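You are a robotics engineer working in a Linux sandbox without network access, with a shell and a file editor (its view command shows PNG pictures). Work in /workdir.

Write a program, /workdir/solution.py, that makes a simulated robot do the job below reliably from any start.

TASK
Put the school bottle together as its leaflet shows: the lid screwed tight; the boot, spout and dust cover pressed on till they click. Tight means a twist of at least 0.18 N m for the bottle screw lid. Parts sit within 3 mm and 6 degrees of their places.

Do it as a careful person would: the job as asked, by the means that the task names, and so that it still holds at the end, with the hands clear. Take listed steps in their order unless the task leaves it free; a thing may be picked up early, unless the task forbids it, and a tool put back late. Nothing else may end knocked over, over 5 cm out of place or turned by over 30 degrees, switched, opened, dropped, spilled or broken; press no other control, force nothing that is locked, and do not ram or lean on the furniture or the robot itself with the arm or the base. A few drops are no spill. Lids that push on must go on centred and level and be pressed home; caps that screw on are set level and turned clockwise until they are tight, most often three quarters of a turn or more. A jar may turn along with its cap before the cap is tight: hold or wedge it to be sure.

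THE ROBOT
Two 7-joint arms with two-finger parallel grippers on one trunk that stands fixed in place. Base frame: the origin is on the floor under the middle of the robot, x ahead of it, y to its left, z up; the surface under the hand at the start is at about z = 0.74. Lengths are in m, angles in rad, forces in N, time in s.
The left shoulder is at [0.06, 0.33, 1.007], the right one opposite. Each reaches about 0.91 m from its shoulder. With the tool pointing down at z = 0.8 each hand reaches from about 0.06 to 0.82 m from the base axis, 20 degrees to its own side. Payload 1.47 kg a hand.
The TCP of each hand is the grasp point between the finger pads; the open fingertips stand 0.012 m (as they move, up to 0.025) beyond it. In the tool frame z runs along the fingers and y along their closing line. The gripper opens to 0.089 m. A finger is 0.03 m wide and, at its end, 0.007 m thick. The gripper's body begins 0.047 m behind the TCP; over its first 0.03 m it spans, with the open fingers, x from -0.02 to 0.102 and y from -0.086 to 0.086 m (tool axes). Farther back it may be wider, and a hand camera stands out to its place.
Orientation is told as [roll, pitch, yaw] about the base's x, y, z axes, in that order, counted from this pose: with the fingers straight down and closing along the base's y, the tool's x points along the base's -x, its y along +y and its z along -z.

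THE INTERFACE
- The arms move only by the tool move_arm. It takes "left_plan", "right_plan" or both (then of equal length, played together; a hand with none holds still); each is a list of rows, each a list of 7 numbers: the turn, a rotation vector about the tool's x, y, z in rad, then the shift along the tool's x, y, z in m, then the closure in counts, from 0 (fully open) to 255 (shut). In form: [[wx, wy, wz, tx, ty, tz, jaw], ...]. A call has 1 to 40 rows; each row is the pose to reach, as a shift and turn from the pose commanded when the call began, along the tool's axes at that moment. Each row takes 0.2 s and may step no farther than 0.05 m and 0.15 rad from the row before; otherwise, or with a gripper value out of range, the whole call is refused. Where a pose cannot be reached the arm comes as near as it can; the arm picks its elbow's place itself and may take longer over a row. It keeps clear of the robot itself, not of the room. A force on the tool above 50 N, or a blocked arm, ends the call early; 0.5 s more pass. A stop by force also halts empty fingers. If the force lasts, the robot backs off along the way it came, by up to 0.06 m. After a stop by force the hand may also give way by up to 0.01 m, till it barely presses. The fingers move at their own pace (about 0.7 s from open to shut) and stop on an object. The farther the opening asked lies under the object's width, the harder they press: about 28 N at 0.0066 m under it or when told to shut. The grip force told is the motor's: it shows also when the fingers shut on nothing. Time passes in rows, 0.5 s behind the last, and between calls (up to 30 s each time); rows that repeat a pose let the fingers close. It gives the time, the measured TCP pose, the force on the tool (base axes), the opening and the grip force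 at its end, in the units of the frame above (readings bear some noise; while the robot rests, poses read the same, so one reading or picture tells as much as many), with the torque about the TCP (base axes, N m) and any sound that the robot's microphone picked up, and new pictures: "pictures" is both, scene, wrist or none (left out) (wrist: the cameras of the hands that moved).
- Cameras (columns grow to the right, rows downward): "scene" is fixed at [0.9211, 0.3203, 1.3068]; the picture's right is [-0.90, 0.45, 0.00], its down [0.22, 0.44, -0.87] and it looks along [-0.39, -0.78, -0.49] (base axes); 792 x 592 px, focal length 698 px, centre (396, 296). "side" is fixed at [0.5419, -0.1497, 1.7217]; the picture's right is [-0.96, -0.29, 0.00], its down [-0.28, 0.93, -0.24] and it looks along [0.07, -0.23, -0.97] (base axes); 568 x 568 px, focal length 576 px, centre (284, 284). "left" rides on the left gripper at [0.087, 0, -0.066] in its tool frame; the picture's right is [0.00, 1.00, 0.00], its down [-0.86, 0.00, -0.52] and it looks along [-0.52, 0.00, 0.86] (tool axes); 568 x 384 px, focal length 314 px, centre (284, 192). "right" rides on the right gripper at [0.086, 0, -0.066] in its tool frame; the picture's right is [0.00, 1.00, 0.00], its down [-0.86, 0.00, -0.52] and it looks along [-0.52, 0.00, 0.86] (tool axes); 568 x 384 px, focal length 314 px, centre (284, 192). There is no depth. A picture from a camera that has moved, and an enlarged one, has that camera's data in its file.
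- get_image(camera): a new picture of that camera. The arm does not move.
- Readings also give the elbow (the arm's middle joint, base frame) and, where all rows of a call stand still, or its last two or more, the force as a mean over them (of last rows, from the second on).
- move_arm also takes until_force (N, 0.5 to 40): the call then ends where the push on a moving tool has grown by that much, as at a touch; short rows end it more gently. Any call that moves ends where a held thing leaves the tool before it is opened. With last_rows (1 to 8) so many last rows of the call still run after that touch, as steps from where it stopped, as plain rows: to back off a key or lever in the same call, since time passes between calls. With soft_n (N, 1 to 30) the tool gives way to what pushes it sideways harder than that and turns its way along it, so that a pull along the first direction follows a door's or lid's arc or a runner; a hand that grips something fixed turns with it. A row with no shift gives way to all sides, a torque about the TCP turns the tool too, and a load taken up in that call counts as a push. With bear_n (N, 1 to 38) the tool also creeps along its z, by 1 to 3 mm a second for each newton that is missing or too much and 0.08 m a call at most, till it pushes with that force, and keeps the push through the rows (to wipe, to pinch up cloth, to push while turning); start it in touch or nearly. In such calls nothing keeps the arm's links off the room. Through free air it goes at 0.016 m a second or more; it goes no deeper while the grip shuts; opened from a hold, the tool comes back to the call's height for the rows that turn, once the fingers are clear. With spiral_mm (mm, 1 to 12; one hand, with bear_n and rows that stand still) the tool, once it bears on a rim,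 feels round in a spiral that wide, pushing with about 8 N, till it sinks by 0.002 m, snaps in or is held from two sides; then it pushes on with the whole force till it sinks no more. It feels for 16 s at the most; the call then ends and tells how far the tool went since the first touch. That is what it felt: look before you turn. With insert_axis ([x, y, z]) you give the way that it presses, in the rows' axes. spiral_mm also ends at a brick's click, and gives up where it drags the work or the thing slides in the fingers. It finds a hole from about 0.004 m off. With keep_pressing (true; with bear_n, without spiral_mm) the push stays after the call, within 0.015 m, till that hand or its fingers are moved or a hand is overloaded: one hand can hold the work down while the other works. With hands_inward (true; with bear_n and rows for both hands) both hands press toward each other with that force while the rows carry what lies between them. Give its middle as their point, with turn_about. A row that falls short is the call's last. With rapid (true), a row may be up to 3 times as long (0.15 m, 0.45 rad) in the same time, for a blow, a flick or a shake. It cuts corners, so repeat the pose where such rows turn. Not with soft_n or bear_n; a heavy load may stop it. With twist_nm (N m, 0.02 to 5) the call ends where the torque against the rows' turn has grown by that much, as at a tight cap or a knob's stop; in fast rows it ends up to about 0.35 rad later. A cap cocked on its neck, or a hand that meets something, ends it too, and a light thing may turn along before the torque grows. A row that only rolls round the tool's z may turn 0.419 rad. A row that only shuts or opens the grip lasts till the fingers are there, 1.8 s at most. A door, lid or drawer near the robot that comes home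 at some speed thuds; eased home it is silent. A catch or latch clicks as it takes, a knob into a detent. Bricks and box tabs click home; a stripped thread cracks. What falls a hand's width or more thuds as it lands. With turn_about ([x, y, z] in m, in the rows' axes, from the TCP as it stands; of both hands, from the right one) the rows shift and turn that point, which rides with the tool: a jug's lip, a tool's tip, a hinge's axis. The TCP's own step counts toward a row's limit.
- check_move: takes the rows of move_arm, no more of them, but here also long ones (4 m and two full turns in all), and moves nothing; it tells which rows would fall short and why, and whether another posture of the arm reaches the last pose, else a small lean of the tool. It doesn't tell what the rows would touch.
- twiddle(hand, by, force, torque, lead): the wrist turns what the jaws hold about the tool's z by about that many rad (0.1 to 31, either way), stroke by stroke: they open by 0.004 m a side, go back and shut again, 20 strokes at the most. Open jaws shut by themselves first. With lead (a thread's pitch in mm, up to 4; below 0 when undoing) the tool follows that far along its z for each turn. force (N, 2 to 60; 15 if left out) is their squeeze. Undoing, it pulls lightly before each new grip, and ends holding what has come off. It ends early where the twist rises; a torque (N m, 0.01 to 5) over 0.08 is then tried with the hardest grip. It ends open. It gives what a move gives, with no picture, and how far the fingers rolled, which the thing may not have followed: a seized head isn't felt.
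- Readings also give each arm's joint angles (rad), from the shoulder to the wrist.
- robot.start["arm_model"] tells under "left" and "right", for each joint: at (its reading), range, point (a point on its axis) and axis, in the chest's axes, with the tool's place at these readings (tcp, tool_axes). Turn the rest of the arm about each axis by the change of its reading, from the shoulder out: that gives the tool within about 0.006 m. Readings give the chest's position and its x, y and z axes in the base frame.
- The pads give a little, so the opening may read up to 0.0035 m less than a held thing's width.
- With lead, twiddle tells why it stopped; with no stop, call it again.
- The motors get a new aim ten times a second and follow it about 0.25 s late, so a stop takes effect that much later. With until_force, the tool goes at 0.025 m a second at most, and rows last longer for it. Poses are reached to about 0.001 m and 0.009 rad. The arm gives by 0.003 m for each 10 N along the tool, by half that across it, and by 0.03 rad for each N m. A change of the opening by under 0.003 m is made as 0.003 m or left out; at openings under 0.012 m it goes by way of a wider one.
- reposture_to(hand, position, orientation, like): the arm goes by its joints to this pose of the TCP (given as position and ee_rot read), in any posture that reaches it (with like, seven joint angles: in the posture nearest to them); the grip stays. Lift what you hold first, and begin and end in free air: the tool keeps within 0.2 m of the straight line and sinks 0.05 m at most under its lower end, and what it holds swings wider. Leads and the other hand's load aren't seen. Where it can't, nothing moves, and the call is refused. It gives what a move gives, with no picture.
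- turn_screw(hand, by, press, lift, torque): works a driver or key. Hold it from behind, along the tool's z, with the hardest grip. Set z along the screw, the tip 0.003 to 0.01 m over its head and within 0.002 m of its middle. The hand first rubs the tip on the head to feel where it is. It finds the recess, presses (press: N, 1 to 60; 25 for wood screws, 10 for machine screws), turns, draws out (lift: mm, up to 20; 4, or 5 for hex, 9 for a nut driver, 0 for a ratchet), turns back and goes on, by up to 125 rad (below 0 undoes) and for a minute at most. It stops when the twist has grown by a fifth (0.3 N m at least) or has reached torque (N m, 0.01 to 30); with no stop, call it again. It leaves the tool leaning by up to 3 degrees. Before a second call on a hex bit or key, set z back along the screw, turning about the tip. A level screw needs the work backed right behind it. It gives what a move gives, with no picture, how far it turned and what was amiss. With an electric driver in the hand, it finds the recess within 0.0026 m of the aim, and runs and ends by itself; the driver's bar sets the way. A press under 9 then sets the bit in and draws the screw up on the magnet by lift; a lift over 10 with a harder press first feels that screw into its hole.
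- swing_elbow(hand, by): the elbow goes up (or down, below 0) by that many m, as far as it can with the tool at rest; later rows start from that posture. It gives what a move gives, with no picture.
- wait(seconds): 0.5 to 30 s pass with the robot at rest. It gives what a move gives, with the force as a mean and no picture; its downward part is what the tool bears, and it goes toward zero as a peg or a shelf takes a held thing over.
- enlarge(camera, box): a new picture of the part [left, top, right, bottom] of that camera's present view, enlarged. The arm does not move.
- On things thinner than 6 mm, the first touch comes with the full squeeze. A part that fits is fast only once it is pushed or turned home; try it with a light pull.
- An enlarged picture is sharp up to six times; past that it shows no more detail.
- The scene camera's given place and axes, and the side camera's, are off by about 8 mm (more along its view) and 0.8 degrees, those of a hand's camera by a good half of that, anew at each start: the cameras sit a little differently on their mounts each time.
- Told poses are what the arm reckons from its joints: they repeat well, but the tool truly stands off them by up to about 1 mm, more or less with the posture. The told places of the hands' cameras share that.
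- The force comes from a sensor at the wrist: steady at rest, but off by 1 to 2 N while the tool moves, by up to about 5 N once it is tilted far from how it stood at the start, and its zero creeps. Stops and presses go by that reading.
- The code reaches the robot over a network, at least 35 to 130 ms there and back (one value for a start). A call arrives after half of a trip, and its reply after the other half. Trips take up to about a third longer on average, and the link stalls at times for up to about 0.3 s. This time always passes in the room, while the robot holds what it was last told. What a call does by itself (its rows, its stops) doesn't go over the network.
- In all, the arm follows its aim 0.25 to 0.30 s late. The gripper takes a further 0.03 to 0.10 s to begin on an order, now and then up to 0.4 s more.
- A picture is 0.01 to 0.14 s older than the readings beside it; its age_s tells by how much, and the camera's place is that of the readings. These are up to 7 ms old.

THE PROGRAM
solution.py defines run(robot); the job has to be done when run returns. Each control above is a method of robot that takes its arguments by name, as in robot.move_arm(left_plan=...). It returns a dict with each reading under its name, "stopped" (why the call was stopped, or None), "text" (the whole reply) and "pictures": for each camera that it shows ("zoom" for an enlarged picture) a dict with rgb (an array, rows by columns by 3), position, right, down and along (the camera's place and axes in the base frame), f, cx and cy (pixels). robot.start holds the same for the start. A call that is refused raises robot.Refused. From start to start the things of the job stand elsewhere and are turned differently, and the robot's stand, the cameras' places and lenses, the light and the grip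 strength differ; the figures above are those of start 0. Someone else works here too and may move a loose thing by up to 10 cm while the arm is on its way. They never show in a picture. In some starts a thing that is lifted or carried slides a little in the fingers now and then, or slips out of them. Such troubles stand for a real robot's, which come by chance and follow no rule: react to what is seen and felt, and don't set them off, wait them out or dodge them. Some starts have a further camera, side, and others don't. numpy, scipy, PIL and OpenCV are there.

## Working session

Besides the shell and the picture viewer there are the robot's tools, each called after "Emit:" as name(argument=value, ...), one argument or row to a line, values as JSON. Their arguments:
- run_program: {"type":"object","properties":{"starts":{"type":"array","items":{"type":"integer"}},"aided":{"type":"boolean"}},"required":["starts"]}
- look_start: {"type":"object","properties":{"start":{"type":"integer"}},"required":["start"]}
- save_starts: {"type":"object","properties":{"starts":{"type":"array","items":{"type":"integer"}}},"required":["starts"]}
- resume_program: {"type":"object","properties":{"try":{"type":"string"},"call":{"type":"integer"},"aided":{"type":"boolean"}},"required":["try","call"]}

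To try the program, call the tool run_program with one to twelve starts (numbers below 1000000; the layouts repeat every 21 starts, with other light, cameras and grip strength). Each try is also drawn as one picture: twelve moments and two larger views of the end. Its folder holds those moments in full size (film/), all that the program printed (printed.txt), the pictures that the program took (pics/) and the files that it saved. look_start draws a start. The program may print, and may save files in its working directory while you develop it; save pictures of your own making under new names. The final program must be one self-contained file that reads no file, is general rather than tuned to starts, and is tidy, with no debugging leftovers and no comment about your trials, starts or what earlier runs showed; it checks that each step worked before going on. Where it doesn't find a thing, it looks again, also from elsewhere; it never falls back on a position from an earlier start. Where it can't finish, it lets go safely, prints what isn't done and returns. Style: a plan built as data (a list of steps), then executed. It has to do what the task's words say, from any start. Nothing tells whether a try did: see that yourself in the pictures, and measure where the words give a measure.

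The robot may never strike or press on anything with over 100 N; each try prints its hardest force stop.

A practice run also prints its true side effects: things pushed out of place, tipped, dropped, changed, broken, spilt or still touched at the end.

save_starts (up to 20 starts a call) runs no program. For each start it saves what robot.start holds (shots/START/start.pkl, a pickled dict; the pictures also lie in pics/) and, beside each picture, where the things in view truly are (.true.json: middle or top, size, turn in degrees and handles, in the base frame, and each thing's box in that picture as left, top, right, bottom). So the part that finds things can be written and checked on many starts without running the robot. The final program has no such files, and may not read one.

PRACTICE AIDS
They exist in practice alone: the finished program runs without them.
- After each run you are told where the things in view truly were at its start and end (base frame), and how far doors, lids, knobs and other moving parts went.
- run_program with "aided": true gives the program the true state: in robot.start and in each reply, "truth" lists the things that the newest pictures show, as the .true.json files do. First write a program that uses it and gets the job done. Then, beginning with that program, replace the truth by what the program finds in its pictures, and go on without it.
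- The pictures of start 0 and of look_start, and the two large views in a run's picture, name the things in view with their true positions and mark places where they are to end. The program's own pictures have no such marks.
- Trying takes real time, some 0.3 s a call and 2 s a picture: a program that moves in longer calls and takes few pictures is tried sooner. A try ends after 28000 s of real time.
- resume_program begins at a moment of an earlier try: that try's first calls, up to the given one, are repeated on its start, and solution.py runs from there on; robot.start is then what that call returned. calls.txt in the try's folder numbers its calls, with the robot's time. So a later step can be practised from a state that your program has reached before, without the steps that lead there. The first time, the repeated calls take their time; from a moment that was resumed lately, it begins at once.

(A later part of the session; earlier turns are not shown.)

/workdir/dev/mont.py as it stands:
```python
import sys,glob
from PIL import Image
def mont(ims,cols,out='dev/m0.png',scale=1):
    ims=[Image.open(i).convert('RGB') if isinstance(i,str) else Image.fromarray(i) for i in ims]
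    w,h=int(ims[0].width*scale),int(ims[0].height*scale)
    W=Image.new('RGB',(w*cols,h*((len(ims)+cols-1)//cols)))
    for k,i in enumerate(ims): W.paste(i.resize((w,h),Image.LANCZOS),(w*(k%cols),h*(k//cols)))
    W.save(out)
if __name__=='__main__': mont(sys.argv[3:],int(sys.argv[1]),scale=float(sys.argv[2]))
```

```bash
cd /workdir; cat src/30_view.py
```

```text
# ---------------------------------------------------------------- pictures

# How far a fit may shift (m) and turn (rad) a part.
ON_TABLE = (0.01, 0.01, 1e-5, 1e-4, 1e-4, 0.3)
ON_BOTTLE = (0.005, 0.005, 0.005, 0.1, 0.1, 0.3)
IN_HAND = (0.005, 0.001, 0.005, 0.02, 0.2, 0.2)


def chroma(logs):
    r, g, b = np.moveaxis(logs, -1, 0)
    return r - (g + b) / 2 + 0.866j * (g - b)


class Camera:
    """What is learnt about a camera: how it sits on its mount, and its colour cast."""
    WOOD = 0.21 + 0.10j

    def __init__(self, name):
        self.name, self.mount, self.cast = name, np.zeros(6), 0j

    def balance(self, views):
        """Take the cast from the table, which fills most of the views."""
        colours = np.concatenate([chroma(np.log(view.smooth[::4, ::4] + 8)).ravel() for view in views])
        usual = self.WOOD
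        for radius in (0.2, 0.15, 0.12):
            near = colours[np.abs(colours - usual) < radius]
            usual = near.mean() if len(near) else usual
        self.cast = usual - self.WOOD


class View:
    """A picture with its camera's place, and the bodies that ride in front of the camera."""

    def __init__(self, picture, camera, screens=()):
        self.rgb = np.asarray(picture["rgb"])
        self.smooth = cv2.GaussianBlur(self.rgb.astype(np.float32), (0, 0), 0.8)
        self.told = Pose(picture["position"], np.array([picture[k] for k in ("right", "down", "along")]).T)
        self.f, self.centre = picture["f"], np.array([picture["cx"], picture["cy"]]) - 0.5
        self.size = np.array(self.rgb.shape[1::-1])
        self.camera, self.screens, self.colours = camera, list(screens), {}

    @property
    def pose(self):
        return self.told * Pose(self.camera.mount[:3], turn(self.camera.mount[3:]))

    def project(self, points):
        q = self.pose.local(points)
        return self.centre + self.f * q[..., :2] / np.maximum(q[..., 2:], 1e-4)

    def rays(self, pixels):
        xy = (np.atleast_2d(pixels) - self.centre) / self.f
        return np.c_[xy, np.ones(len(xy))] @ self.pose.R.T

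    def on_level(self, pixels, z):
        eye, rays = self.pose.p, self.rays(pixels)
        return eye + rays * ((z - eye[2]) / np.minimum(rays[:, 2:], -1e-3))

    def scale(self, point):
        """Pixels per metre at a point."""
        return self.f / max(self.pose.local(point)[2], 0.01)

    def contains(self, pixels, margin=0):
        return np.all((pixels >= margin) & (pixels <= self.size - 1 - margin), axis=-1)

    def sees(self, points, screens=()):
        eye = self.pose.p
        return self.contains(self.project(points), 2) & (first_hit([*self.screens, *screens], eye, points - eye) > 0.99)

    @cached_property
    def tones(self):
        """The hue (degrees) and saturation of each pixel."""
        colour = chroma(np.log(self.smooth + 8)) - self.camera.cast
        return np.angle(colour, deg=True), np.abs(colour)

    @cached_property
    def wood(self):
        hue, saturation = self.tones
        return (hue > -10) & (hue < 55) & (saturation > 0.06) & (self.smooth.max(2) > 45)

    @cached_property
    def table(self):
        return self.wood & (self.tones[1] < 0.48)

    @cached_property
    def against_table(self):
        """How much brighter, and how much warmer, each pixel is than the table around it."""
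        logs = np.log(self.smooth + 8)
        usual = np.median(logs[self.table] if self.table.any() else logs.reshape(-1, 3), axis=0)
        small = cv2.resize(np.where(self.table[..., None], logs, usual), None, fx=0.25, fy=0.25)
        ground = cv2.medianBlur((small * 45).astype(np.uint8), 21).astype(np.float32) / 45
        r, g, b = (logs - cv2.resize(ground, tuple(self.size))).transpose(2, 0, 1)
        return g, r - b

    @cached_property
    def glare(self):
        """How much each pixel looks like a face that the light has bleached."""
        return (ramp(self.against_table[0], 0.15, 0.3) * ramp(self.tones[1], 0.4, 0.25)).astype(np.float32)

    def colour(self, part):
        """How much each pixel has the colour of the part, from 0 to 1."""
        if part not in self.colours:
            hue, saturation = self.tones
            bright, warm = self.against_table
            if part.hue is None:
                like = ramp(0.15 * bright - warm, 0.1, 0.2) * ramp(saturation, 0.22, 0.14) * ramp(bright, -0.9, -0.6)
            else:
                like = ramp(np.abs(np.degrees(wrap(np.radians(hue - part.hue)))), 26, 14) * ramp(saturation, 0.06, 0.16)
                if 0 < part.hue < 90:
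                    like *= ramp(bright + 1.1 * warm, 0.18, 0.36)
            self.colours[part] = like.astype(np.float32)
        return self.colours[part]


def match(view, part, pose, reach, screens=()):
    """Slide the part's silhouette over its colour: best shift in px, score and the share in sight."""
    eye, middle = view.pose.p, pose.apply(part.middle)
    corners = view.project(pose.apply(part.cloud))
    low, high = corners.min(0), corners.max(0)
    if np.any(high < 0) or np.any(low > view.size) or np.any(high - low > 3 * view.size):
        return np.zeros(2), 0.0, 0.0
    cell = max(1.0, np.sqrt(np.prod(high - low)) / 36)
    slack = 1 + int(reach * view.scale(middle) / cell)
    grid = np.stack(np.meshgrid(*(np.arange(a - (slack + 4) * cell, b + (slack + 5) * cell, cell)
                                  for a, b in zip(low, high))), -1)
    core = grid[slack:-slack, slack:-slack]
    inside = np.isfinite(first_hit([(part.solids, pose)], eye, view.rays(core.reshape(-1, 2))))
    inside = inside.reshape(core.shape[:2]).astype(np.float32)
    around = cv2.dilate(inside, cv2.getStructuringElement(cv2.MORPH_ELLIPSE, (7, 7))) - inside
    depth = first_hit([*view.screens, *screens], eye, view.rays(grid.reshape(-1, 2))).reshape(grid.shape[:2])
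    clear = (view.contains(grid) & (depth > view.pose.local(middle)[2])).astype(np.float32)
    xy = grid.astype(np.float32)
    like = cv2.remap(view.colour(part), xy, None, cv2.INTER_LINEAR)
    glare = np.maximum(like, 0.8 * cv2.remap(view.glare, xy, None, cv2.INTER_LINEAR))

    def mean(image, mask):
        return cv2.matchTemplate(image, mask, cv2.TM_CCORR) / max(mask.sum(), 1)

    share = mean(clear, inside)
    filled = np.minimum(mean(glare * clear, inside), 5 * mean(like * clear, inside)) / np.maximum(share, 0.4)
    score = filled - mean(glare * clear, around) / np.maximum(mean(clear, around), 0.4)
    row, column = np.unravel_index(score.argmax(), score.shape)
    return (np.array([column, row]) - slack) * cell, score[row, column], share[row, column]


def slide_to_match(view, part, pose, reach, screens=()):
    """Shift a pose on the level until its silhouette covers the part's colour."""
    score = 0.0
    for span in (reach, reach / 3):
        middle = pose.apply(part.middle)
        shift, score, _ = match(view, part, pose, span, screens)
        pose = pose + (view.on_level(view.project(middle) + shift, middle[2])[0] - middle)
    return pose, score


def blobs(view, part, level):
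    """The places on the table of patches that have the part's colour and about its size."""
    mask = cv2.morphologyEx((view.colour(part) > 0.5).astype(np.uint8), cv2.MORPH_CLOSE, np.ones((3, 3)))
    _, _, stats, centres = cv2.connectedComponentsWithStats(mask)
    found = []
    for (_, _, width, height, area), centre in zip(stats[1:], centres[1:]):
        if area >= 12:
            place = view.on_level(centre, level + part.middle[2])[0]
            size = part.size * view.scale(place)
            if area > 0.12 * size ** 2 and max(width, height) < 3.6 * size and np.linalg.norm(place[:2]) < 1.2:
                found.append((area / size ** 2, flat(place) + level * UP))
    return [place for _, place in sorted(found, key=lambda item: -item[0])[:5]]


def candidates(views, part, level, leans, screens=()):
    """Resting poses of a part with how well the views bear out each one's colour, best first."""
    found, tried = [], []
    for view in views:
        for place in blobs(view, part, level):
            if any(np.linalg.norm(place - other) < 8 * MM for other in tried):
                continue
            tried.append(place)
            for lean in leans:
                spins = 18 if len(part.solids) > 1 or 0.1 < lean < 3 else 1
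                pose, score = max((slide_to_match(view, part, part.resting(lean, spin, place), part.size, screens)
                                   for spin in np.arange(spins) * 2 * np.pi / spins), key=lambda item: item[1])
                if score > 0.3:
                    scores, shares = np.array([match(other, part, pose, 8 * MM, screens)[1:] for other in views]).T
                    weights = ramp(shares, 0.3, 0.8)
                    found.append((pose, scores @ weights / (weights.sum() + 0.4)))
    return sorted(found, key=lambda item: -item[1])


def find(views, part, level, leans, screens=()):
    """The resting pose that suits the part's colour and edges best, and a score from 0 to 1."""
    best = None, 0.0
    for pose, score in candidates(views, part, level, leans, screens)[:5]:
        pose, support = fit(views, part, pose, ON_TABLE, reach=4 * MM, screens=screens)
        best = max(best, (pose, np.sqrt(max(score, 0) * support)), key=lambda item: item[1])
    return best


def contour(view, part, pose, screens):
    """The visible edge points of a part, and how a shift of each moves it across its edge (px per m)."""
    camera, body = view.pose, [(part.solids, pose)]
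    lines = [solid.lines(pose.local(camera.p), max(0.7 * MM, 1.5 / view.scale(pose.p))) for solid in part.solids]
    points, tangents, creases = (np.concatenate(column) for column in zip(*lines))
    points = pose.apply(points)
    rays = points - camera.p
    across = unit(np.cross(rays, tangents @ pose.R.T))
    one, other = (first_hit(body, camera.p, rays + sign * 2e-5 * across) for sign in (1, -1))
    near, far = np.minimum(one, other), np.maximum(one, other)
    keep = (near > 0.995) & (near < 1.03) & (creases | (far > 1.03))
    points, rays, across = points[keep], rays[keep], (across * np.where(one > other, 1, -1)[:, None])[keep]
    backed = creases[keep] | (far[keep] >= first_hit(screens, camera.p, rays))
    in_picture = (across @ camera.R)[:, :2]
    length = np.linalg.norm(in_picture, axis=1, keepdims=True)
    gradient = across / length * view.f / (rays @ camera.axis)[:, None]
    keep = backed & view.sees(points, screens) & view.sees(points + 0.5 * MM * across, screens)
    return points[keep], (in_picture / length)[keep], gradient[keep]


def measure_edges(view, part, pose, reach, screens=()):
    """For each contour point, the offset in px of the picture's edge, and a weight."""
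    points, normals, gradient = contour(view, part, pose, screens)
    reach = max(1.5, reach * view.scale(pose.p))
    ticks = np.arange(-np.ceil(reach) - 2, np.ceil(reach) + 2.1, 0.5)
    xy = view.project(points)[:, None] + normals[:, None] * ticks[:, None]
    values = np.stack([map_coordinates(view.smooth[..., c], [xy[..., 1], xy[..., 0]], order=1, mode="nearest")
                       for c in range(3)], -1)
    change, ticks = np.linalg.norm(values[:, 2:] - values[:, :-2], axis=2), ticks[1:-1]
    best = np.clip((change * np.exp(-0.5 * (ticks / reach) ** 2)).argmax(1), 2, len(ticks) - 3)
    near = np.take_along_axis(change, best[:, None] + np.arange(-2, 3), 1)
    peak = near - near.min(1, keepdims=True) + 1e-6
    offset = ticks[best] + 0.5 * (peak @ np.arange(-2, 3)) / peak.sum(1)
    return points, gradient, offset, np.clip((near[:, 2] - 4) / 8, 0, 1)


def robust_solve(rows, values, weights, noise, prior, spread):
    """Least squares that discounts outliers, pulled toward `prior` with the given spreads."""
    x = np.zeros(len(prior))
    for _ in range(6):
        w = weights / (1 + ((values - rows @ x) / noise) ** 2) ** 2
        x = np.linalg.solve(rows.T @ (rows * w[:, None]) + np.diag(spread ** -2.0),
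                            rows.T @ (w * values) + prior * spread ** -2.0)
    return x


def fit(views, part, pose, spread, axes=np.eye(3), reach=2 * MM, screens=()):
    """Fit a part's edges. `spread` bounds three shifts and three turns along `axes`.

    Returns the pose and the share of the visible contour that an edge supports.
    """
    total, spread, support = np.zeros(6), np.array(spread, float), 0.0
    for span in np.geomspace(reach, 0.3 * MM, 6).repeat(2):
        centre, rows, values, weights, noise, close = pose.apply(part.middle), [], [], [], [], []
        for view in views:
            points, gradient, offset, weight = measure_edges(view, part, pose, span, screens)
            rows.append(np.c_[gradient @ axes, np.cross(points - centre, gradient) @ axes])
            values.append(offset)
            weights.append(0.2 * weight)
            noise.append(np.full(len(offset), max(1.0, span * view.scale(centre))))
            close.append(weight * (np.abs(offset) < max(0.8, 0.3 * MM * view.scale(centre))))
        if sum(map(len, values)) < 12:
            return pose, 0.0
        step = robust_solve(*map(np.concatenate, (rows, values, weights, noise)), -total, spread)
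        total += step
        pose = pose.turned(turn(axes @ step[3:]), centre) + axes @ step[:3]
        support = np.concatenate(close).mean()
    return pose, support


def calibrate(views, poses, shift, twist):
    """Refine the mounts of the cameras together with the places of the parts that they all show."""
    cameras, parts = list(dict.fromkeys(view.camera for view in views)), list(poses)
    first, before = 6 * len(cameras), np.concatenate([camera.mount for camera in cameras])
    spread = np.array(([shift] * 3 + [twist] * 3) * len(cameras) + [0.01, 0.01, 0.3] * len(parts))
    for span in np.geomspace(shift, shift / 8, 6).repeat(2):
        rows, values, weights, noise = [], [], [], []
        for view, (k, part) in itertools.product(views, enumerate(parts)):
            pose, camera, c = poses[part], view.pose, 6 * cameras.index(view.camera)
            screens = [(other.solids, poses[other]) for other in parts if other is not part]
            points, gradient, offset, weight = measure_edges(view, part, pose, span, screens)
            block = np.zeros((len(points), len(spread)))
            block[:, c:c + 6] = -np.c_[gradient @ camera.R, np.cross(points - camera.p, gradient) @ camera.R]
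            block[:, first + 3 * k:first + 3 * k + 3] = np.c_[gradient[:, :2], np.cross(points - pose.p, gradient)[:, 2]]
            rows.append(block)
            values.append(offset)
            weights.append(0.2 * weight)
            noise.append(np.full(len(offset), max(1.0, span * view.scale(pose.p))))
        prior = np.r_[before - np.concatenate([camera.mount for camera in cameras]), np.zeros(3 * len(parts))]
        step = robust_solve(*map(np.concatenate, (rows, values, weights, noise)), prior, spread)
        for camera, change in zip(cameras, step[:first].reshape(-1, 6)):
            camera.mount = camera.mount + change
        for part, (dx, dy, spin) in zip(parts, step[first:].reshape(-1, 3)):
            poses[part] = poses[part].turned(turn(spin * UP), poses[part].p) + [dx, dy, 0]
```

```bash
cd /workdir; cat src/40_arm.py src/50_bench.py
```

```text
# ---------------------------------------------------------------- the arms

DOWN = np.diag([-1.0, 1.0, -1.0])
WIDEST = 0.0889     # opening of the gripper
STRETCH = 0.628     # farthest that the wrist is asked to go from the shoulder
SWING = 2.7         # farthest that the last joint is asked to turn from its middle


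class Retry(Exception):
    """An attempt went wrong in a way that beginning the step again can mend."""


def tool(yaw, pitch=0.0):
    """Fingers down, or leaning by `pitch` toward the heading `yaw`; the camera is on the other side."""
    return turn(yaw * UP) @ turn([0, -pitch, 0]) @ DOWN


def fingertip(opening):
    """How far the linkage holds the fingertips beyond the TCP."""
    return np.sqrt(0.055 ** 2 - (0.0355 - (WIDEST - opening) / 2) ** 2) - 0.030


def fingers(opening):
    half, tip = opening / 2, fingertip(opening)
    return [Box((-0.016, 0.016), (side * half, side * (half + thick)), z) for side in (-1, 1)
            for thick, z in ((0.008, (tip - 0.012, tip)), (0.016, (-0.06, tip - 0.012)))]


def hand(opening):
    knuckle = 0.055 + 0.35 * opening
    return fingers(opening) + [Box((-0.02, 0.02), (-knuckle, knuckle), (-0.09, -0.035)),
                               Box((-0.034, 0.034), (-0.052, 0.052), (-0.16, -0.06)),
                               Box((-0.057, -0.03), (-0.019, 0.019), (-0.12, -0.08)),
                               Box((0.07, 0.11), (-0.017, 0.017), (-0.1, -0.058)),
                               Box((0.03, 0.08), (-0.015, 0.015), (-0.125, -0.085)),
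                               Box((-0.052, 0.052), (-0.052, 0.052), (-0.29, -0.16))]


class Arm:
    def __init__(self, robot, side):
        self.robot, self.side, self.opening = robot, side, WIDEST
        self.shoulder = np.add(robot.start["chest position"], robot.start["arm_model"][side]["point"][1])
        self.read(robot.start)
        self.aim = self.pose

    def read(self, reply):
        def reading(name):
            return np.array(reply[f"{self.side}_{name}"], float)

        self.pose = Pose(reading("position"), Rotation.from_euler("xyz", reading("ee_rot")).as_matrix() @ DOWN)
        self.width, self.squeeze = float(reading("gripper_width")), float(reading("gripper_force"))
        self.force, self.moment = reading("wrist_force"), reading("moment")
        self.stopped, self.text = reply.get("stopped"), reply.get("text", "")

    def heard(self, *sounds):
        return any(sound in line for line in self.text.splitlines() if line.startswith("heard") for sound in sounds)

    def middle_yaw(self, point):
        return bearing(point - self.shoulder) + np.pi

    def angles(self, pose):
        """The yaw, unwrapped as the last joint turns, and the lean as a turn in the yawed frame."""
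        lean, middle = turn_between(-UP, pose.axis), self.middle_yaw(pose.p)
        yaw = middle + wrap(bearing(-(lean.T @ pose.R)[:, 0]) - middle)
        return np.r_[yaw, turn(-yaw * UP) @ turn_vector(lean)]

    def swing(self, pose):
        return self.angles(pose)[0] - self.middle_yaw(pose.p)

    def stretch(self, pose):
        flange = pose.p - 0.247 * pose.axis
        wrist = flange + 0.076 * turn_between(-UP, pose.axis) @ unit(flat(self.shoulder - flange))
        return np.linalg.norm(wrist - self.shoulder)

    def reaches(self, pose):
        return 0.22 < self.stretch(pose) < STRETCH and abs(self.swing(pose)) < SWING

    def drawn_in(self, pose):
        """The pose, brought toward the shoulder as far as the arm needs."""
        for _ in range(30):
            if self.stretch(pose) < STRETCH:
                break
            pose = pose + 0.005 * unit(flat(self.shoulder - pose.p))
        return pose

    def line(self, start, end, step=0.03):
        a, b = self.angles(start), self.angles(end)
        count = int(np.ceil(max(np.linalg.norm(end.p - start.p) / step, np.linalg.norm(b - a) / 0.12, 1)))
        return [Pose(p, turn(angles[0] * UP) @ turn(angles[1:]) @ DOWN)
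                for p, angles in zip(np.linspace(start.p, end.p, count + 1), np.linspace(a, b, count + 1))][1:]

    def play(self, poses, loaded=False, **options):
        """One call of move_arm through the poses. Under load they are aims, which the tool stands off."""
        origin, jaw = self.aim if loaded else self.pose, np.clip(255 * (1 - self.opening / WIDEST), 0, 255)
        rows = [np.r_[turn_vector(origin.R.T @ pose.R), origin.local(pose.p), jaw].tolist() for pose in poses]
        self.read(self.robot.move_arm(**{self.side + "_plan": rows}, **options))
        self.aim = self.pose if self.stopped else poses[-1]

    def follow(self, poses, **options):
        """Go through the poses; False if the move was stopped on the way."""
        while poses:
            count = next((k for k, pose in enumerate(poses)
                          if k == 36 or np.linalg.norm(turn_vector(self.pose.R.T @ pose.R)) > 1.9), len(poses))
            now, poses = poses[:count], poses[count:]
            self.play(now, **options)
            if self.stopped:
                return False
            if np.linalg.norm(self.pose.p - now[-1].p) > 0.008:
                raise Retry(f"the {self.side} arm fell short")
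        return True

    def move(self, target, step=0.03, **options):
        return self.follow(self.line(self.pose, target, step), **options)

    def settle(self, target, within=0.3 * MM):
        for _ in range(3):
            if np.linalg.norm(self.pose.p - target.p) < within:
                break
            self.play(self.line(self.pose, target, 0.01) + [target])

    def push(self, line, depth):
        """Aim deeper by `depth`, and undo what the load has bent the tool off the upright line through `line`."""
        aim = Pose(self.aim.p + flat(line.p - self.pose.p) - depth * UP,
                   turn(0.7 * turn_vector(line.R @ self.pose.R.T)) @ self.aim.R)
        self.play(self.line(self.aim, aim, 1.2 * MM) + [aim], loaded=True)

    def relax(self):
        """Take the load off where the tool stands."""
        self.play(self.line(self.aim, self.pose, 4 * MM) + [self.pose], loaded=True)

    def grip(self, opening):
        self.opening = np.clip(opening, 0, WIDEST)
        self.play([self.pose])


# ---------------------------------------------------------------- the bench

class Bench:
    """Knows where things are, and moves the right hand among them."""

    def __init__(self, robot):
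        self.robot, self.right, self.left = robot, Arm(robot, "right"), Arm(robot, "left")
        self.camera = Camera("right")
        self.hand_from_camera = View(robot.start["pictures"]["right"], self.camera).told.inverse() * self.right.pose
        self.level = 0.74
        self.places = {}
        self.fitted = []
        self.held = self.in_hand = None
        self.clutter = np.zeros((0, 3))

    # ---- seeing

    def bodies(self, *but):
        """What may hide a part: the other parts, and the left hand."""
        bodies = [(part.solids, pose) for part, pose in self.places.items() if part not in but]
        if self.held and self.held not in but:
            bodies.append((self.held.solids, self.right.pose * self.in_hand))
        return bodies + [(hand(self.left.width), self.left.pose)]

    def view(self, reply, name):
        view = View(reply["pictures"][name], self.camera)
        view.hand = view.told * self.hand_from_camera
        view.screens.append((fingers(self.right.width), view.hand))
        return view

    def look(self):
        self.right.play([self.right.pose] * 2)
        return self.view(self.robot.get_image(camera="right"), "right")

    def zoom(self, view, part, pose):
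        corners = view.project(pose.apply(part.cloud))
        low, high = np.clip([corners.min(0), corners.max(0)], 0, view.size)
        size = view.size * np.clip(((high - low + 0.012 * view.scale(pose.p)) / view.size).max(), 1 / 5, 1)
        corner = np.clip((low + high - size) / 2, 0, view.size - size)
        return self.view(self.robot.enlarge(camera="right", box=[int(v) for v in (*corner, *(corner + size))]), "zoom")

    def locate(self, view, part, spread=ON_TABLE):
        """Measure a part that should be in the view, near its known place."""
        screens = self.bodies(part)
        pose, score = slide_to_match(view, part, self.places[part], 0.012, screens)
        pose, _ = fit([view], part, pose, spread, reach=3 * MM, screens=screens)
        pose, support = fit([self.zoom(view, part, pose)], part, pose, spread, reach=1.2 * MM, screens=screens)
        log("locate", part, pose, score, support)
        if score < 0.3 or support < 0.35:
            del self.places[part]
            raise Retry(f"the {part.name} is not where it was")
        self.places[part] = pose
        return pose

    def survey_views(self, middle, swings):
        views = []
        for swing in swings:
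            yaw = self.right.middle_yaw(middle) + swing
            self.travel(self.right.drawn_in(Pose(flat(middle) - 0.12 * heading(yaw) + (self.level + 0.32) * UP, tool(yaw))))
            views.append(self.look())
        return views

    def search(self, views, parts):
        for part in parts:
            pose, score = find(views, part, self.level, [0.0], self.bodies(part))
            log("search", part, pose, score)
            if score > 0.5:
                self.places[part] = pose

    def map_table(self, views):
        """Mark on a grid where the table is bare and where unknown things stand on it."""
        self.cell = 0.005
        x, y = np.meshgrid(np.arange(0.1, 1.05, self.cell), np.arange(-0.9, 0.2, self.cell), indexing="ij")
        self.grid = np.stack([x, y, np.full_like(x, self.level)], -1)
        points = self.grid.reshape(-1, 3)
        seen, table, wood = np.zeros((3, len(points)))
        for view in views:
            sees = view.sees(points, self.bodies())
            column, row = np.clip(view.project(points), 0, view.size - 1).round().astype(int).T
            seen += sees
            table += sees & view.table[row, column]
            wood += sees & view.wood[row, column]
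        known = np.zeros(len(points), bool)
        for part, pose in self.places.items():
            known |= np.linalg.norm(flat(points - pose.apply(part.middle)), axis=1) < part.size + 0.008

        def cleaned(mask, *operations):
            mask = mask.reshape(x.shape).astype(np.uint8)
            for operation in operations:
                mask = cv2.morphologyEx(mask, operation, np.ones((3, 3)))
            return mask

        self.bare = cleaned(known | (table > 0.4 * seen), cv2.MORPH_OPEN, cv2.MORPH_CLOSE)
        border = self.grid[cleaned(~known & (seen > 1) & (wood == 0), cv2.MORPH_CLOSE, cv2.MORPH_OPEN,
                                   cv2.MORPH_GRADIENT) > 0][::8]
        self.clutter = np.vstack([border + height * UP for height in np.arange(0.01, 0.17, 0.03)])

    # ---- keeping clear

    def obstacles(self, *but):
        clouds = [pose.apply(part.cloud[::2]) for part, pose in self.places.items() if part not in but]
        return np.vstack(clouds + [self.left.pose.apply(box.surface(0.012)) for box in hand(self.left.width)])

    def clearance(self, poses, opening, cloud, load=True):
        """The least gap between the cloud and the hand, with what it holds, at any of the poses."""
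        gap, boxes = 0.05, hand(opening)
        for pose in poses:
            near = pose.local(cloud[np.linalg.norm(cloud - (pose.p - 0.07 * pose.axis), axis=1) < 0.28])
            if len(near):
                gap = min(gap, *(box.distance(near).min() for box in boxes))
                for solid in self.held.solids if self.held and load else ():
                    gap = min(gap, solid.bounds.distance(self.in_hand.local(near) - solid.centre).min())
        return gap

    def travel(self, target):
        """Go up, across and down to a pose, as low as is safe."""
        arm, cloud = self.right, np.vstack([self.obstacles(), self.clutter])
        opening, best = max(arm.width, arm.opening), None
        wanted = min(0.025, *(self.clearance([end], opening, cloud) - 0.002 for end in (arm.pose, target)))
        for lift in np.arange(0, 0.33, 0.02):
            height = max(arm.pose.p[2], target.p[2]) + lift
            over = [arm.drawn_in(end + (height - end.p[2]) * UP) for end in (arm.pose, target)]
            legs = [arm.line(arm.pose, over[0]), [arm.drawn_in(pose) for pose in arm.line(*over)], arm.line(over[1], target)]
            spare = min(self.clearance(legs[1], opening, cloud) - (0.025 if lift else max(wanted, 0.012)),
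                        self.clearance(legs[0] + legs[2], opening, cloud) - min(wanted, 0.004))
            if best is None or spare > best[0]:
                best = spare, legs
            if spare >= 0:
                break
        for leg in best[1]:
            gap = arm.pose.inverse() * leg[-1]
            if (np.linalg.norm(gap.p) > 1.5 * MM or np.linalg.norm(turn_vector(gap.R)) > 0.015) and not arm.follow(leg):
                raise Retry("the hand was stopped on its way: " + arm.stopped)
```

```bash
cd /workdir; cat src/60_job.py dev/hook.py dev/build.sh dev/lib.py
```

```text
# ---------------------------------------------------------------- handling

class Job(Bench):

    def hold_pose(self, place, yaw):
        """The left hand round the bottle between boot and band, nearly level, its camera on top."""
        return Pose(flat(place) + (self.level + 0.052) * UP - 0.006 * heading(yaw), tool(yaw + np.pi, 0.14 - np.pi / 2))

    def choose_spot(self):
        """Bare table that both hands reach, as far as may be from the parts and the edge."""
        room = cv2.distanceTransform(self.bare, cv2.DIST_L2, 5) * self.cell
        best, best_score = None, -np.inf
        for spot, margin in zip(self.grid[::2, ::2].reshape(-1, 3), room[::2, ::2].ravel()):
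            yaw = bearing(spot - self.left.shoulder)
            if margin < 0.045 or not self.left.reaches(self.hold_pose(spot, yaw)):
                continue
            if not 0.3 < np.linalg.norm(flat(spot - self.right.shoulder)) < 0.6:
                continue
            score = 2 * min(margin, 0.07) + 0.3 * min(margin, 0.11)
            for part, pose in self.places.items():
                offset = flat(pose.apply(part.middle) - spot)
                distance = np.linalg.norm(offset)
                if part is not BOOT:
                    score -= 5 * max(0, 0.06 + part.size * (part is not BOTTLE) + 0.035 * (part is BOTTLE) - distance)
                if part not in (BOOT, BOTTLE):
                    score -= 0.7 * max(0, 0.14 - distance)
                if part in (LID, SPOUT, COVER):
                    behind = np.clip(offset @ heading(yaw), -0.25, 0) * heading(yaw)
                    score -= 1.5 * max(0, 0.13 - np.linalg.norm(offset - behind))
            score -= 5 * max(0, 0.15 - np.linalg.norm(flat(self.clutter - spot), axis=1).min(initial=1))
            if score > best_score:
                best, best_score = spot, score
        log("spot", best, best_score)
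        if best is None:
            raise Retry("no clear spot in reach of both hands")
        return best

    def survey(self):
        self.left.move(Pose(self.left.shoulder + [0.3, -0.08, 0.08], tool(0.5)), step=0.04)
        views = self.survey_views(self.right.shoulder + [0.56, 0, 0], (-2.6, -1.3, 0.0, 1.4))
        self.camera.balance(views)
        rough = {part: found[0][0] for part in PARTS
                 if (found := candidates(views, part, self.level, [0.0])) and found[0][1] > 0.55}
        calibrate(views, rough, 5 * MM, 0.008)
        log("mount", self.camera.mount * 1e3, len(rough))
        self.search(views, PARTS)
        self.map_table(views)
        self.spot = self.choose_spot()

    def feel_table(self):
        arm = self.right
        arm.opening = 0.0
        touch = min((Pose(self.spot + fingertip(0) * UP, tool(arm.middle_yaw(self.spot) + swing))
                     for swing in np.linspace(-2.4, 2.4, 13)),
                    key=lambda pose: -self.clearance([pose], 0.02, self.obstacles()))
        self.travel(touch + 0.06 * UP)
        arm.move(touch + 0.012 * UP, until_force=6)
        touched = not arm.move(touch + -0.015 * UP, step=0.0015, until_force=3)
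        rise = arm.pose.p[2] - fingertip(0) - 0.5 * MM - self.level
        log("table", rise)
        arm.move(touch + 0.06 * UP)
        if not touched:
            raise Retry("no table under the chosen spot")
        self.level += rise
        self.spot = self.spot + rise * UP
        self.places = {part: pose + rise * UP for part, pose in self.places.items()}

    # ---- taking a part

    def grasp_at(self, part, pose, R):
        """The tool pose that has the part between the pads, their lowest corner at the part's grip height."""
        slope = R[:, 0] @ pose.axis
        across = -0.007 * np.clip(slope / 0.4, -1, 1)
        crossing = pose.apply((part.tip + (0.015 - abs(across)) * abs(slope)) * UP)
        return Pose(crossing - R @ [across, 0, fingertip(part.width)], R)

    def backed(self, part, grasp):
        return grasp + -(part.height - part.tip + 0.03) * grasp.axis

    def plan_grasp(self, part):
        arm, pose, options = self.right, self.places[part], []
        others = self.obstacles(part)
        if part is LOOP:
            yaws = bearing(pose.R[:, 0]) + np.add.outer([0, np.pi], [-0.3, -0.15, 0, 0.15, 0.3]).ravel()
        else:
            yaws = arm.middle_yaw(pose.p) + np.linspace(-2.6, 2.6, 27)
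        for yaw, pitch in itertools.product(yaws, (0, -0.1, -0.2, -0.3, -0.42, -0.55, -0.7, -0.85, 0.15, 0.3, 0.5)):
            grasp = self.grasp_at(part, pose, tool(yaw, pitch))
            above = self.backed(part, grasp)
            if arm.reaches(grasp + 0.01 * UP) and arm.reaches(above):
                cost = abs(pitch) + 0.01 * abs(arm.swing(grasp) - arm.swing(arm.pose)) + 0.02 * (pitch > 0)
                options.append((cost, grasp, above))
        best, best_cost = None, np.inf
        for cost, grasp, above in sorted(options, key=lambda option: option[0]):
            if cost >= best_cost:
                break
            way = arm.line(above, grasp, 0.02) + [above]
            gap = self.clearance(way, part.width + 0.02, others)
            cost += 4 * max(0, 0.03 - gap) + 100 * max(0, 0.008 - gap)
            cost += 6 * max(0, 0.035 - self.clearance(way, part.width + 0.02, self.clutter))
            if cost < best_cost and gap > 0.001:
                best, best_cost = grasp, cost
        if best is None:
            raise Retry(f"no way to take the {part.name}")
        log("grasp", part, arm.swing(best), arm.angles(best)[1:], best_cost)
        return best

    def pick(self, part):
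        arm = self.right
        if part not in self.places:
            raise Retry(f"the {part.name} has not been found")
        planned = self.plan_grasp(part)
        arm.opening = min(WIDEST, part.width + 0.02)
        self.travel(self.backed(part, planned))
        grasp = self.grasp_at(part, self.locate(self.look(), part), planned.R)
        arm.move(self.backed(part, grasp))
        if not arm.move(grasp, step=0.005, until_force=6):
            raise Retry(f"the hand met something on its way to the {part.name}")
        pose = self.locate(self.look(), part)
        arm.settle(self.grasp_at(part, pose, planned.R), 0.5 * MM)
        arm.grip(part.width - (0.007 if part is BOOT else 0.012))
        log("closed", part, arm.width, arm.squeeze, arm.force)
        if not part.width - 0.0085 < arm.width < part.width + 0.002:
            raise Retry(f"the {part.name} is not between the fingers")
        del self.places[part]
        self.held, self.in_hand = part, arm.pose.inverse() * pose
        self.in_hand.p[1] -= self.in_hand.apply(part.tip * UP)[1]
        self.seen_in_hand = self.in_hand
        self.seen_in_hand = self.see_load(self.look())
        if not arm.move(arm.pose + 0.012 * UP):
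            raise Retry(f"the {part.name} did not come up")

    def see_load(self, view):
        arm, part = self.right, self.held
        pose, _ = fit([view], part, view.hand * self.seen_in_hand, IN_HAND, view.hand.R, reach=3 * MM)
        close = self.zoom(view, part, pose)
        pose, support = fit([close], part, pose, IN_HAND, close.hand.R, reach=1.2 * MM)
        seen = close.hand.inverse() * pose
        log("load", part, (seen.p - self.in_hand.p) * 1e3, np.degrees(np.cross(self.in_hand.axis, seen.axis)), support)
        return seen

    def release(self):
        arm, part = self.right, self.held
        self.places[part] = arm.pose * self.in_hand
        arm.grip(part.width + 0.012)
        self.held = None
        self.withdraw()

    def withdraw(self):
        """Back the open fingers out along their axis, till they are over the things near them."""
        arm = self.right
        cloud = self.obstacles()
        near = cloud[np.linalg.norm(flat(cloud - arm.pose.p), axis=1) < 0.04]
        depth = fingertip(0) + 0.012 - arm.pose.local(near)[:, 2].min(initial=1)
        if depth > 0:
            arm.move(arm.drawn_in(arm.pose + -min(depth, 0.12) * arm.pose.axis), step=0.015)

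    # ---- putting a part

    def aside(self, pose):
        """The pose from which the camera sees past the held part to what would lie under it."""
        return pose + -0.045 * unit(flat(pose.R[:, 0]))

    def plan_put(self, foot, rise):
        """The tool pose that has the held part's foot at `foot`, coming down by `rise`."""
        arm, part, options = self.right, self.held, []
        others = np.vstack([self.obstacles(*self.fitted), self.clutter])
        for spin in np.radians(np.arange(0, 360, 5)):
            put = Pose(foot, turn(spin * UP)) * self.in_hand.inverse()
            way = [put, put + rise * UP, self.aside(put + rise * UP)]
            if not all(map(arm.reaches, way)):
                continue
            cost = 50 * max(0, 0.02 - self.clearance(way, part.width + 0.012, others, load=False))
            if part is LOOP:
                cost += abs(wrap(spin - bearing(foot - self.left.shoulder) + np.pi / 2))
            cost += 0.1 * abs(arm.swing(put) - (2.4 if part is LID else arm.swing(arm.pose)))
            options.append((cost, spin))
        if not options:
            raise Retry(f"no way to bring the {part.name} to its place")
        return turn(min(options)[1] * UP)

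    def stand(self, place):
        """Set the held part on the table and let go."""
        arm = self.right
        R = self.plan_put(place, 0.02)
        self.travel(Pose(place + 0.02 * UP, R) * self.in_hand.inverse())
        put = Pose(place, R) * self.in_hand.inverse()
        arm.move(put + -0.003 * UP, step=0.002, until_force=3)
        log("stand", (arm.pose.p - put.p) * 1e3, arm.width)
        self.release()

    def start_with(self, part):
        self.pick(part)
        self.stand(self.spot)
        self.fitted.append(part)
        views = []
        for swing in sorted((-2.1, 0.0, 2.1), key=lambda swing: swing * -self.right.swing(self.right.pose)):
            over = Pose(self.spot + 0.07 * UP, tool(self.right.middle_yaw(self.spot) + swing))
            while self.clearance([over], self.right.width, self.obstacles(part)) < 0.015:
                over = over + 0.02 * UP
            self.travel(over)
            views.append(self.zoom(self.look(), part, self.places[part]))
        poses = {part: fit(views, part, self.places[part], ON_TABLE, reach=4 * MM)[0]}
        calibrate(views, poses, 2 * MM, 0.002)
        self.places.update(poses)
        log("mount", self.camera.mount * 1e3)
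        log("locate", part, poses[part], 0, 0)

    def locate_base(self, view, base):
        before = self.places[base]
        shift = self.locate(view, base).p - before.p
        for part in self.fitted:
            if part is not base:
                self.places[part] = self.places[part] + shift

    def bring(self, part):
        """Take the part and lower it onto the bottle till it touches. Returns the tool pose for its seat."""
        arm, rise = self.right, part.entry - part.seat
        self.pick(part)
        R = self.plan_put(self.places[part.base].p + part.seat * UP, rise + 0.012)

        def seated():
            return Pose(self.places[part.base].p + part.seat * UP, R) * self.in_hand.inverse()

        self.travel(self.aside(seated() + (rise + 0.012) * UP))
        view = self.look()
        self.in_hand.p[1] += (self.see_load(view).p - self.in_hand.p)[1]
        self.locate_base(view, part.base)
        put = seated()
        arm.move(put + (rise + 0.012) * UP, step=0.012)
        arm.settle(put + (rise + 0.005) * UP)
        for force in (3, 5, 7):
            arm.move(put + -0.001 * UP, step=0.002, until_force=force)
            log("lowered", part, (arm.pose.p - put.p) * 1e3, arm.force, arm.width)
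            if arm.pose.p[2] - put.p[2] < (0.004 if part in (BAND, LOOP, BASKET, BOTTLE) else 0.02):
                break
        return put

    def press(self, put):
        """Push down, harder step by step, till it clicks."""
        arm, clicked = self.right, False
        for _ in range(25):
            arm.push(put, 2.5 * MM)
            clicked = arm.heard("snap", "click")
            log("press", (arm.pose.p - put.p) * 1e3, turn_vector(arm.pose.R @ put.R.T) * 1e3, arm.force)
            if clicked or arm.stopped or arm.force[2] > 39:
                break
        arm.relax()
        return clicked

    def inspect(self, part):
        """Look at the part on the bottle; how far it is from its seat, and its lean."""
        arm, base = self.right, self.places[part.base]
        top = max(self.places[other].p[2] + other.height for other in (*self.fitted, part))
        R = tool(arm.angles(arm.pose)[0])
        self.travel(Pose(flat(base.p) + (top + 0.035) * UP, R))
        view = self.look()
        self.places[part] = Pose(base.p + part.seat * UP, turn(bearing(self.places[part].R[:, 0]) * UP))
        pose = self.locate(view, part, ON_BOTTLE)
        log("inspect", part, (pose.p - base.p - part.seat * UP) * 1e3, np.degrees(pose.lean))
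        self.places[part] = Pose(flat(pose.p) + (base.p[2] + part.seat) * UP, turn(bearing(pose.R[:, 0]) * UP))
        self.fitted.append(part)

    def slip_on(self, part):
        self.bring(part)
        self.release()
        self.inspect(part)

    def click_on(self, part):
        self.press(self.bring(part))
        self.release()
        self.inspect(part)

    # ---- the lid

    def hold_bottle(self):
        arm, place = self.left, self.places[BOTTLE].p
        grasp = self.hold_pose(place, bearing(place - arm.shoulder))
        before = grasp + -0.09 * unit(flat(grasp.axis))
        self.travel(self.right.drawn_in(self.right.pose + [0.05, -0.1, 0.06]))
        arm.move(before + 0.2 * UP + -0.03 * unit(flat(grasp.axis)))
        log("left", arm.pose.p, arm.text)
        arm.move(before, step=0.02)
        arm.move(grasp, step=0.005, until_force=8)
        log("left", (arm.pose.p - grasp.p) * 1e3, arm.force, arm.stopped)
        arm.settle(grasp, 0.5 * MM)
        arm.grip(0.04)
        log("left", arm.width, arm.squeeze, arm.force, arm.text)

    def let_go_bottle(self):
        arm = self.left
        arm.grip(WIDEST)
        arm.move(arm.pose + -0.1 * unit(flat(arm.pose.axis)), step=0.015)
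        arm.move(arm.pose + 0.2 * UP + -0.03 * unit(flat(arm.pose.axis)))
        arm.move(Pose(arm.shoulder + [0.3, -0.08, 0.08], tool(0.5)), step=0.04)

    def screw_on(self, part):
        arm = self.right
        put = self.bring(part)
        turned, slow = 0.0, False
        line = put
        for stroke in range(6):
            axis = line.apply(self.in_hand.p)
            while stroke == 0 and arm.force[2] < 7:
                arm.push(line, 2 * MM)
            while arm.swing(arm.pose) > -SWING + 0.1:
                slow = arm.pose.p[2] - put.p[2] < 0.8 * MM or abs(arm.moment[2]) > 0.06
                angle = 0.04 if abs(arm.moment[2]) > 0.06 else 0.15 if slow else min(0.8, arm.swing(arm.pose) + SWING)
                start, yaw = arm.aim + flat(line.p - arm.pose.p), arm.angles(arm.pose)[0]
                line = line.turned(turn(-angle * UP), axis)
                count = int(np.ceil(angle / 0.1))
                arm.play([Pose(start.p - 0.35 * MM * a * UP, start.R @ turn(a * UP)) for a in np.linspace(0, angle, count + 1)[1:]], loaded=True)
                turned += angle
                log("turn", turned, (arm.pose.p - put.p) * 1e3, arm.force, arm.moment, self.left.moment, bool(arm.stopped))
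                if abs(arm.moment[2]) > 0.33 or turned > 19:
                    arm.relax()
                    log("relaxed", arm.force, arm.moment)
                    self.release()
                    return self.inspect(part)
            arm.relax()
            arm.grip(part.width + 0.01)
            line = Pose(flat(axis) + arm.pose.p[2] * UP, tool(arm.middle_yaw(axis) + 2.6))
            arm.move(line)
            arm.settle(line)
            arm.grip(part.width - 0.012)
            log("regrip", arm.width, arm.force, arm.moment)
            self.in_hand.p[:2] = 0


# ---------------------------------------------------------------- the plan

PLAN = [
    ("find the parts and a clear spot", Job.survey),
    ("feel the height of the table", Job.feel_table),
    ("stand the boot on the clear spot", Job.start_with, BOOT),
    ("press the bottle into the boot", Job.click_on, BOTTLE),
    ("slide the grip band down the bottle", Job.slip_on, BAND),
    ("lay the carry loop round the neck", Job.slip_on, LOOP),
    ("hang the fruit basket in the mouth", Job.slip_on, BASKET),
    ("hold the bottle", Job.hold_bottle),
    ("screw the lid tight", Job.screw_on, LID),
    ("press the spout on", Job.click_on, SPOUT),
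    ("press the dust cover on", Job.click_on, COVER),
    ("let go of the bottle", Job.let_go_bottle),
]


def run(robot):
    job = Job(robot)
    for text, action, *arguments in PLAN:
        log("==", text)
        action(job, *arguments)


import pickle as _pk, traceback as _tb, time as _time
_TN={'bottle boot':BOOT,'school bottle':BOTTLE,'grip band':BAND,'carry loop':LOOP,'fruit basket insert':BASKET,'bottle screw lid':LID,'drinking spout':SPOUT,'dust cover':COVER}
_S=dict(truth={},n=0,pics=[],lines=[],t=0,k=0)
def _fmt(x):
    if isinstance(x,Part): return x.name
    if isinstance(x,Pose): return _fmt(x.p*1e3)+('' if x.lean<.002 else ' lean %.1f'%np.degrees(x.lean))
    if isinstance(x,np.ndarray): return '['+' '.join('%.*f'%(1 if np.abs(x).max()>3 else 2,v) for v in x.ravel())+']'
    if isinstance(x,(float,np.floating)): return '%.4f'%x if abs(x)<.1 else '%.2f'%x
    if isinstance(x,str) and '\n' in x: return ' | '.join(l[:200] for l in x.split('\n') if l.startswith(('left_joint','right_joint','left_elbow')) or not l.startswith(("left_","right_","chest","time_s","stops so")))
    return str(x)[:160]
def _true(part):
    t=_S['truth'].get(part)
    if not t: return ''
    a=np.radians(t['yaw']); p=np.array(t['centre'])-(0.012*heading(a) if part is LOOP else 0)
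    return ' T[%.0f %.0f %.0f] tilt %s'%(p[0]*1e3,p[1]*1e3,t['foot_top_z'][0]*1e3,t['tilt'])
def log(*a):
    parts=[x for x in a if isinstance(x,Part)]
    _S['lines'].append('%3d/%-3d '%(_S['n'],len(_S['pics']))+' '.join(_fmt(x) for x in a)+(_true(parts[0]) if parts and a[0] in('locate','search','inspect') else ''))
class _Proxy:
    def __init__(s,r): s._r=r; s.start=r.start; s.Refused=r.Refused
    def __getattr__(s,name):
        f=getattr(s._r,name)
        def call(**k):
            r=f(**k); _S['n']+=1
            if r.get('truth') is not None and r.get('pictures'): _S['truth']={_TN[t['name']]:t for t in r['truth'] if t['name'] in _TN}
            for cam,p in (r.get('pictures') or {}).items():
                j=_S['job']
                _S['pics'].append(dict(n=_S['n'],cam=k.get('camera'),kind=cam,pic={**p,'rgb':cv2.imencode('.png',p['rgb'])[1]},read={q:v for q,v in r.items() if q not in('pictures','text')},hand=1,width=j.right.width,hfc=(j.hand_from_camera.p,j.hand_from_camera.R),mount=j.camera.mount.copy(),cast=j.camera.cast,level=j.level,places={q.name:(v.p,v.R) for q,v in j.places.items()},held=j.held and (j.held.name,j.in_hand.p,j.in_hand.R)))
            t=r.get('text','')
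            odd=[l[:200] for l in t.split('\n') if l.startswith('heard') or 'reach' in l or 'clear of' in l]
            if r.get('stopped') and 'as much as was asked' not in r['stopped']: odd.append(r['stopped'][:200])
            if odd: log('   !',*odd)
            return r
        return call
_init=Job.__init__
def _init2(s,robot): _init(s,robot); _S['job']=s
Job.__init__=_init2
_run=run
def run(robot):
    t=_time.process_time()
    try: _run(_Proxy(robot))
    except Exception: log(_tb.format_exc()[-900:].replace('\n',' | ')); print(_tb.format_exc()[-500:])
    finally:
        open('log.txt','w').write('\n'.join(_S['lines'])+'\ncpu %.0f\n'%(_time.process_time()-t)); _pk.dump(_S['pics'],open('pics.pkl','wb'))
#!/bin/bash
cd /workdir
if [ "$1" = final ]; then cat src/*.py | grep -vE '^\s*log\(' > solution.py; else cat src/*.py dev/hook.py > solution.py; fi
python -c "import ast;ast.parse(open('solution.py').read())" && wc -l solution.py
import glob,pickle,sys,time,json
sys.path.insert(0,'/workdir/dev')
from mont import mont
for _f in sorted(glob.glob('/workdir/src/*.py')): exec(compile(open(_f).read(),_f,'exec'))
np.set_printoptions(precision=2,suppress=True,linewidth=200)
TN={'bottle boot':BOOT,'school bottle':BOTTLE,'grip band':BAND,'carry loop':LOOP,'fruit basket insert':BASKET,'bottle screw lid':LID,'drinking spout':SPOUT,'dust cover':COVER}
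def tposes(truth):
    P={}
    for t in truth:
        if t['name'] in TN:
            a=np.radians(t['yaw']); p=np.r_[t['centre'][:2],.74]
            if t['name']=='carry loop': p-=0.012*heading(a)
            P[TN[t['name']]]=Pose(p,turn(a*UP))
    return P
def draw(view,items,up=1,screens=()):
    im=cv2.resize(view.rgb,None,fx=up,fy=up,interpolation=cv2.INTER_CUBIC)
    for part,pose in items:
        for p in (view.project(contour(view,part,pose,list(screens)+[(o.solids,q) for o,q in items if o is not part])[0])+.5)*up-.5:
            cv2.circle(im,(int(round(p[0]*16)),int(round(p[1]*16))),8,(255,0,0),-1,cv2.LINE_AA,4)
    return im
def fingers0(p,R,w=.0888):
    e=0.012+np.sqrt(0.055**2-(0.035465-(0.0889-w)/2)**2)-0.042039
    return [([Box((-.017,.017),(s*w/2,s*(w/2+.018)),(-.06,e+.001)) for s in(-1,1)],Pose(p,R))]
PN={p.name:p for p in PARTS}
def load(run):
    import os
    d=sorted(glob.glob('/workdir/runs/%s*'%run))[-1]; out=[None]
    for e in pickle.load(open(d+'/pics.pkl','rb')):
        C=Camera(e['cam']); C.mount=e['mount']; C.cast=e['cast']
        v=View({**e['pic'],'rgb':cv2.imdecode(e['pic']['rgb'],1)},C); v.e=e; v.places={PN[k]:Pose(*q) for k,q in e['places'].items()}
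        if 'hand' in e:
            v.hand=v.told*Pose(*e['hfc']); v.screens=[(fingers(e['width']),v.hand)]
            if e['held']: v.places[PN[e['held'][0]]]=v.hand*Pose(*e['held'][1:])
        out.append(v)
    return out
def show(run,ks,cols=3,scale=1):
    V=load(run); mont([draw(V[k],list(V[k].places.items())) for k in ks],cols,scale=scale)
```

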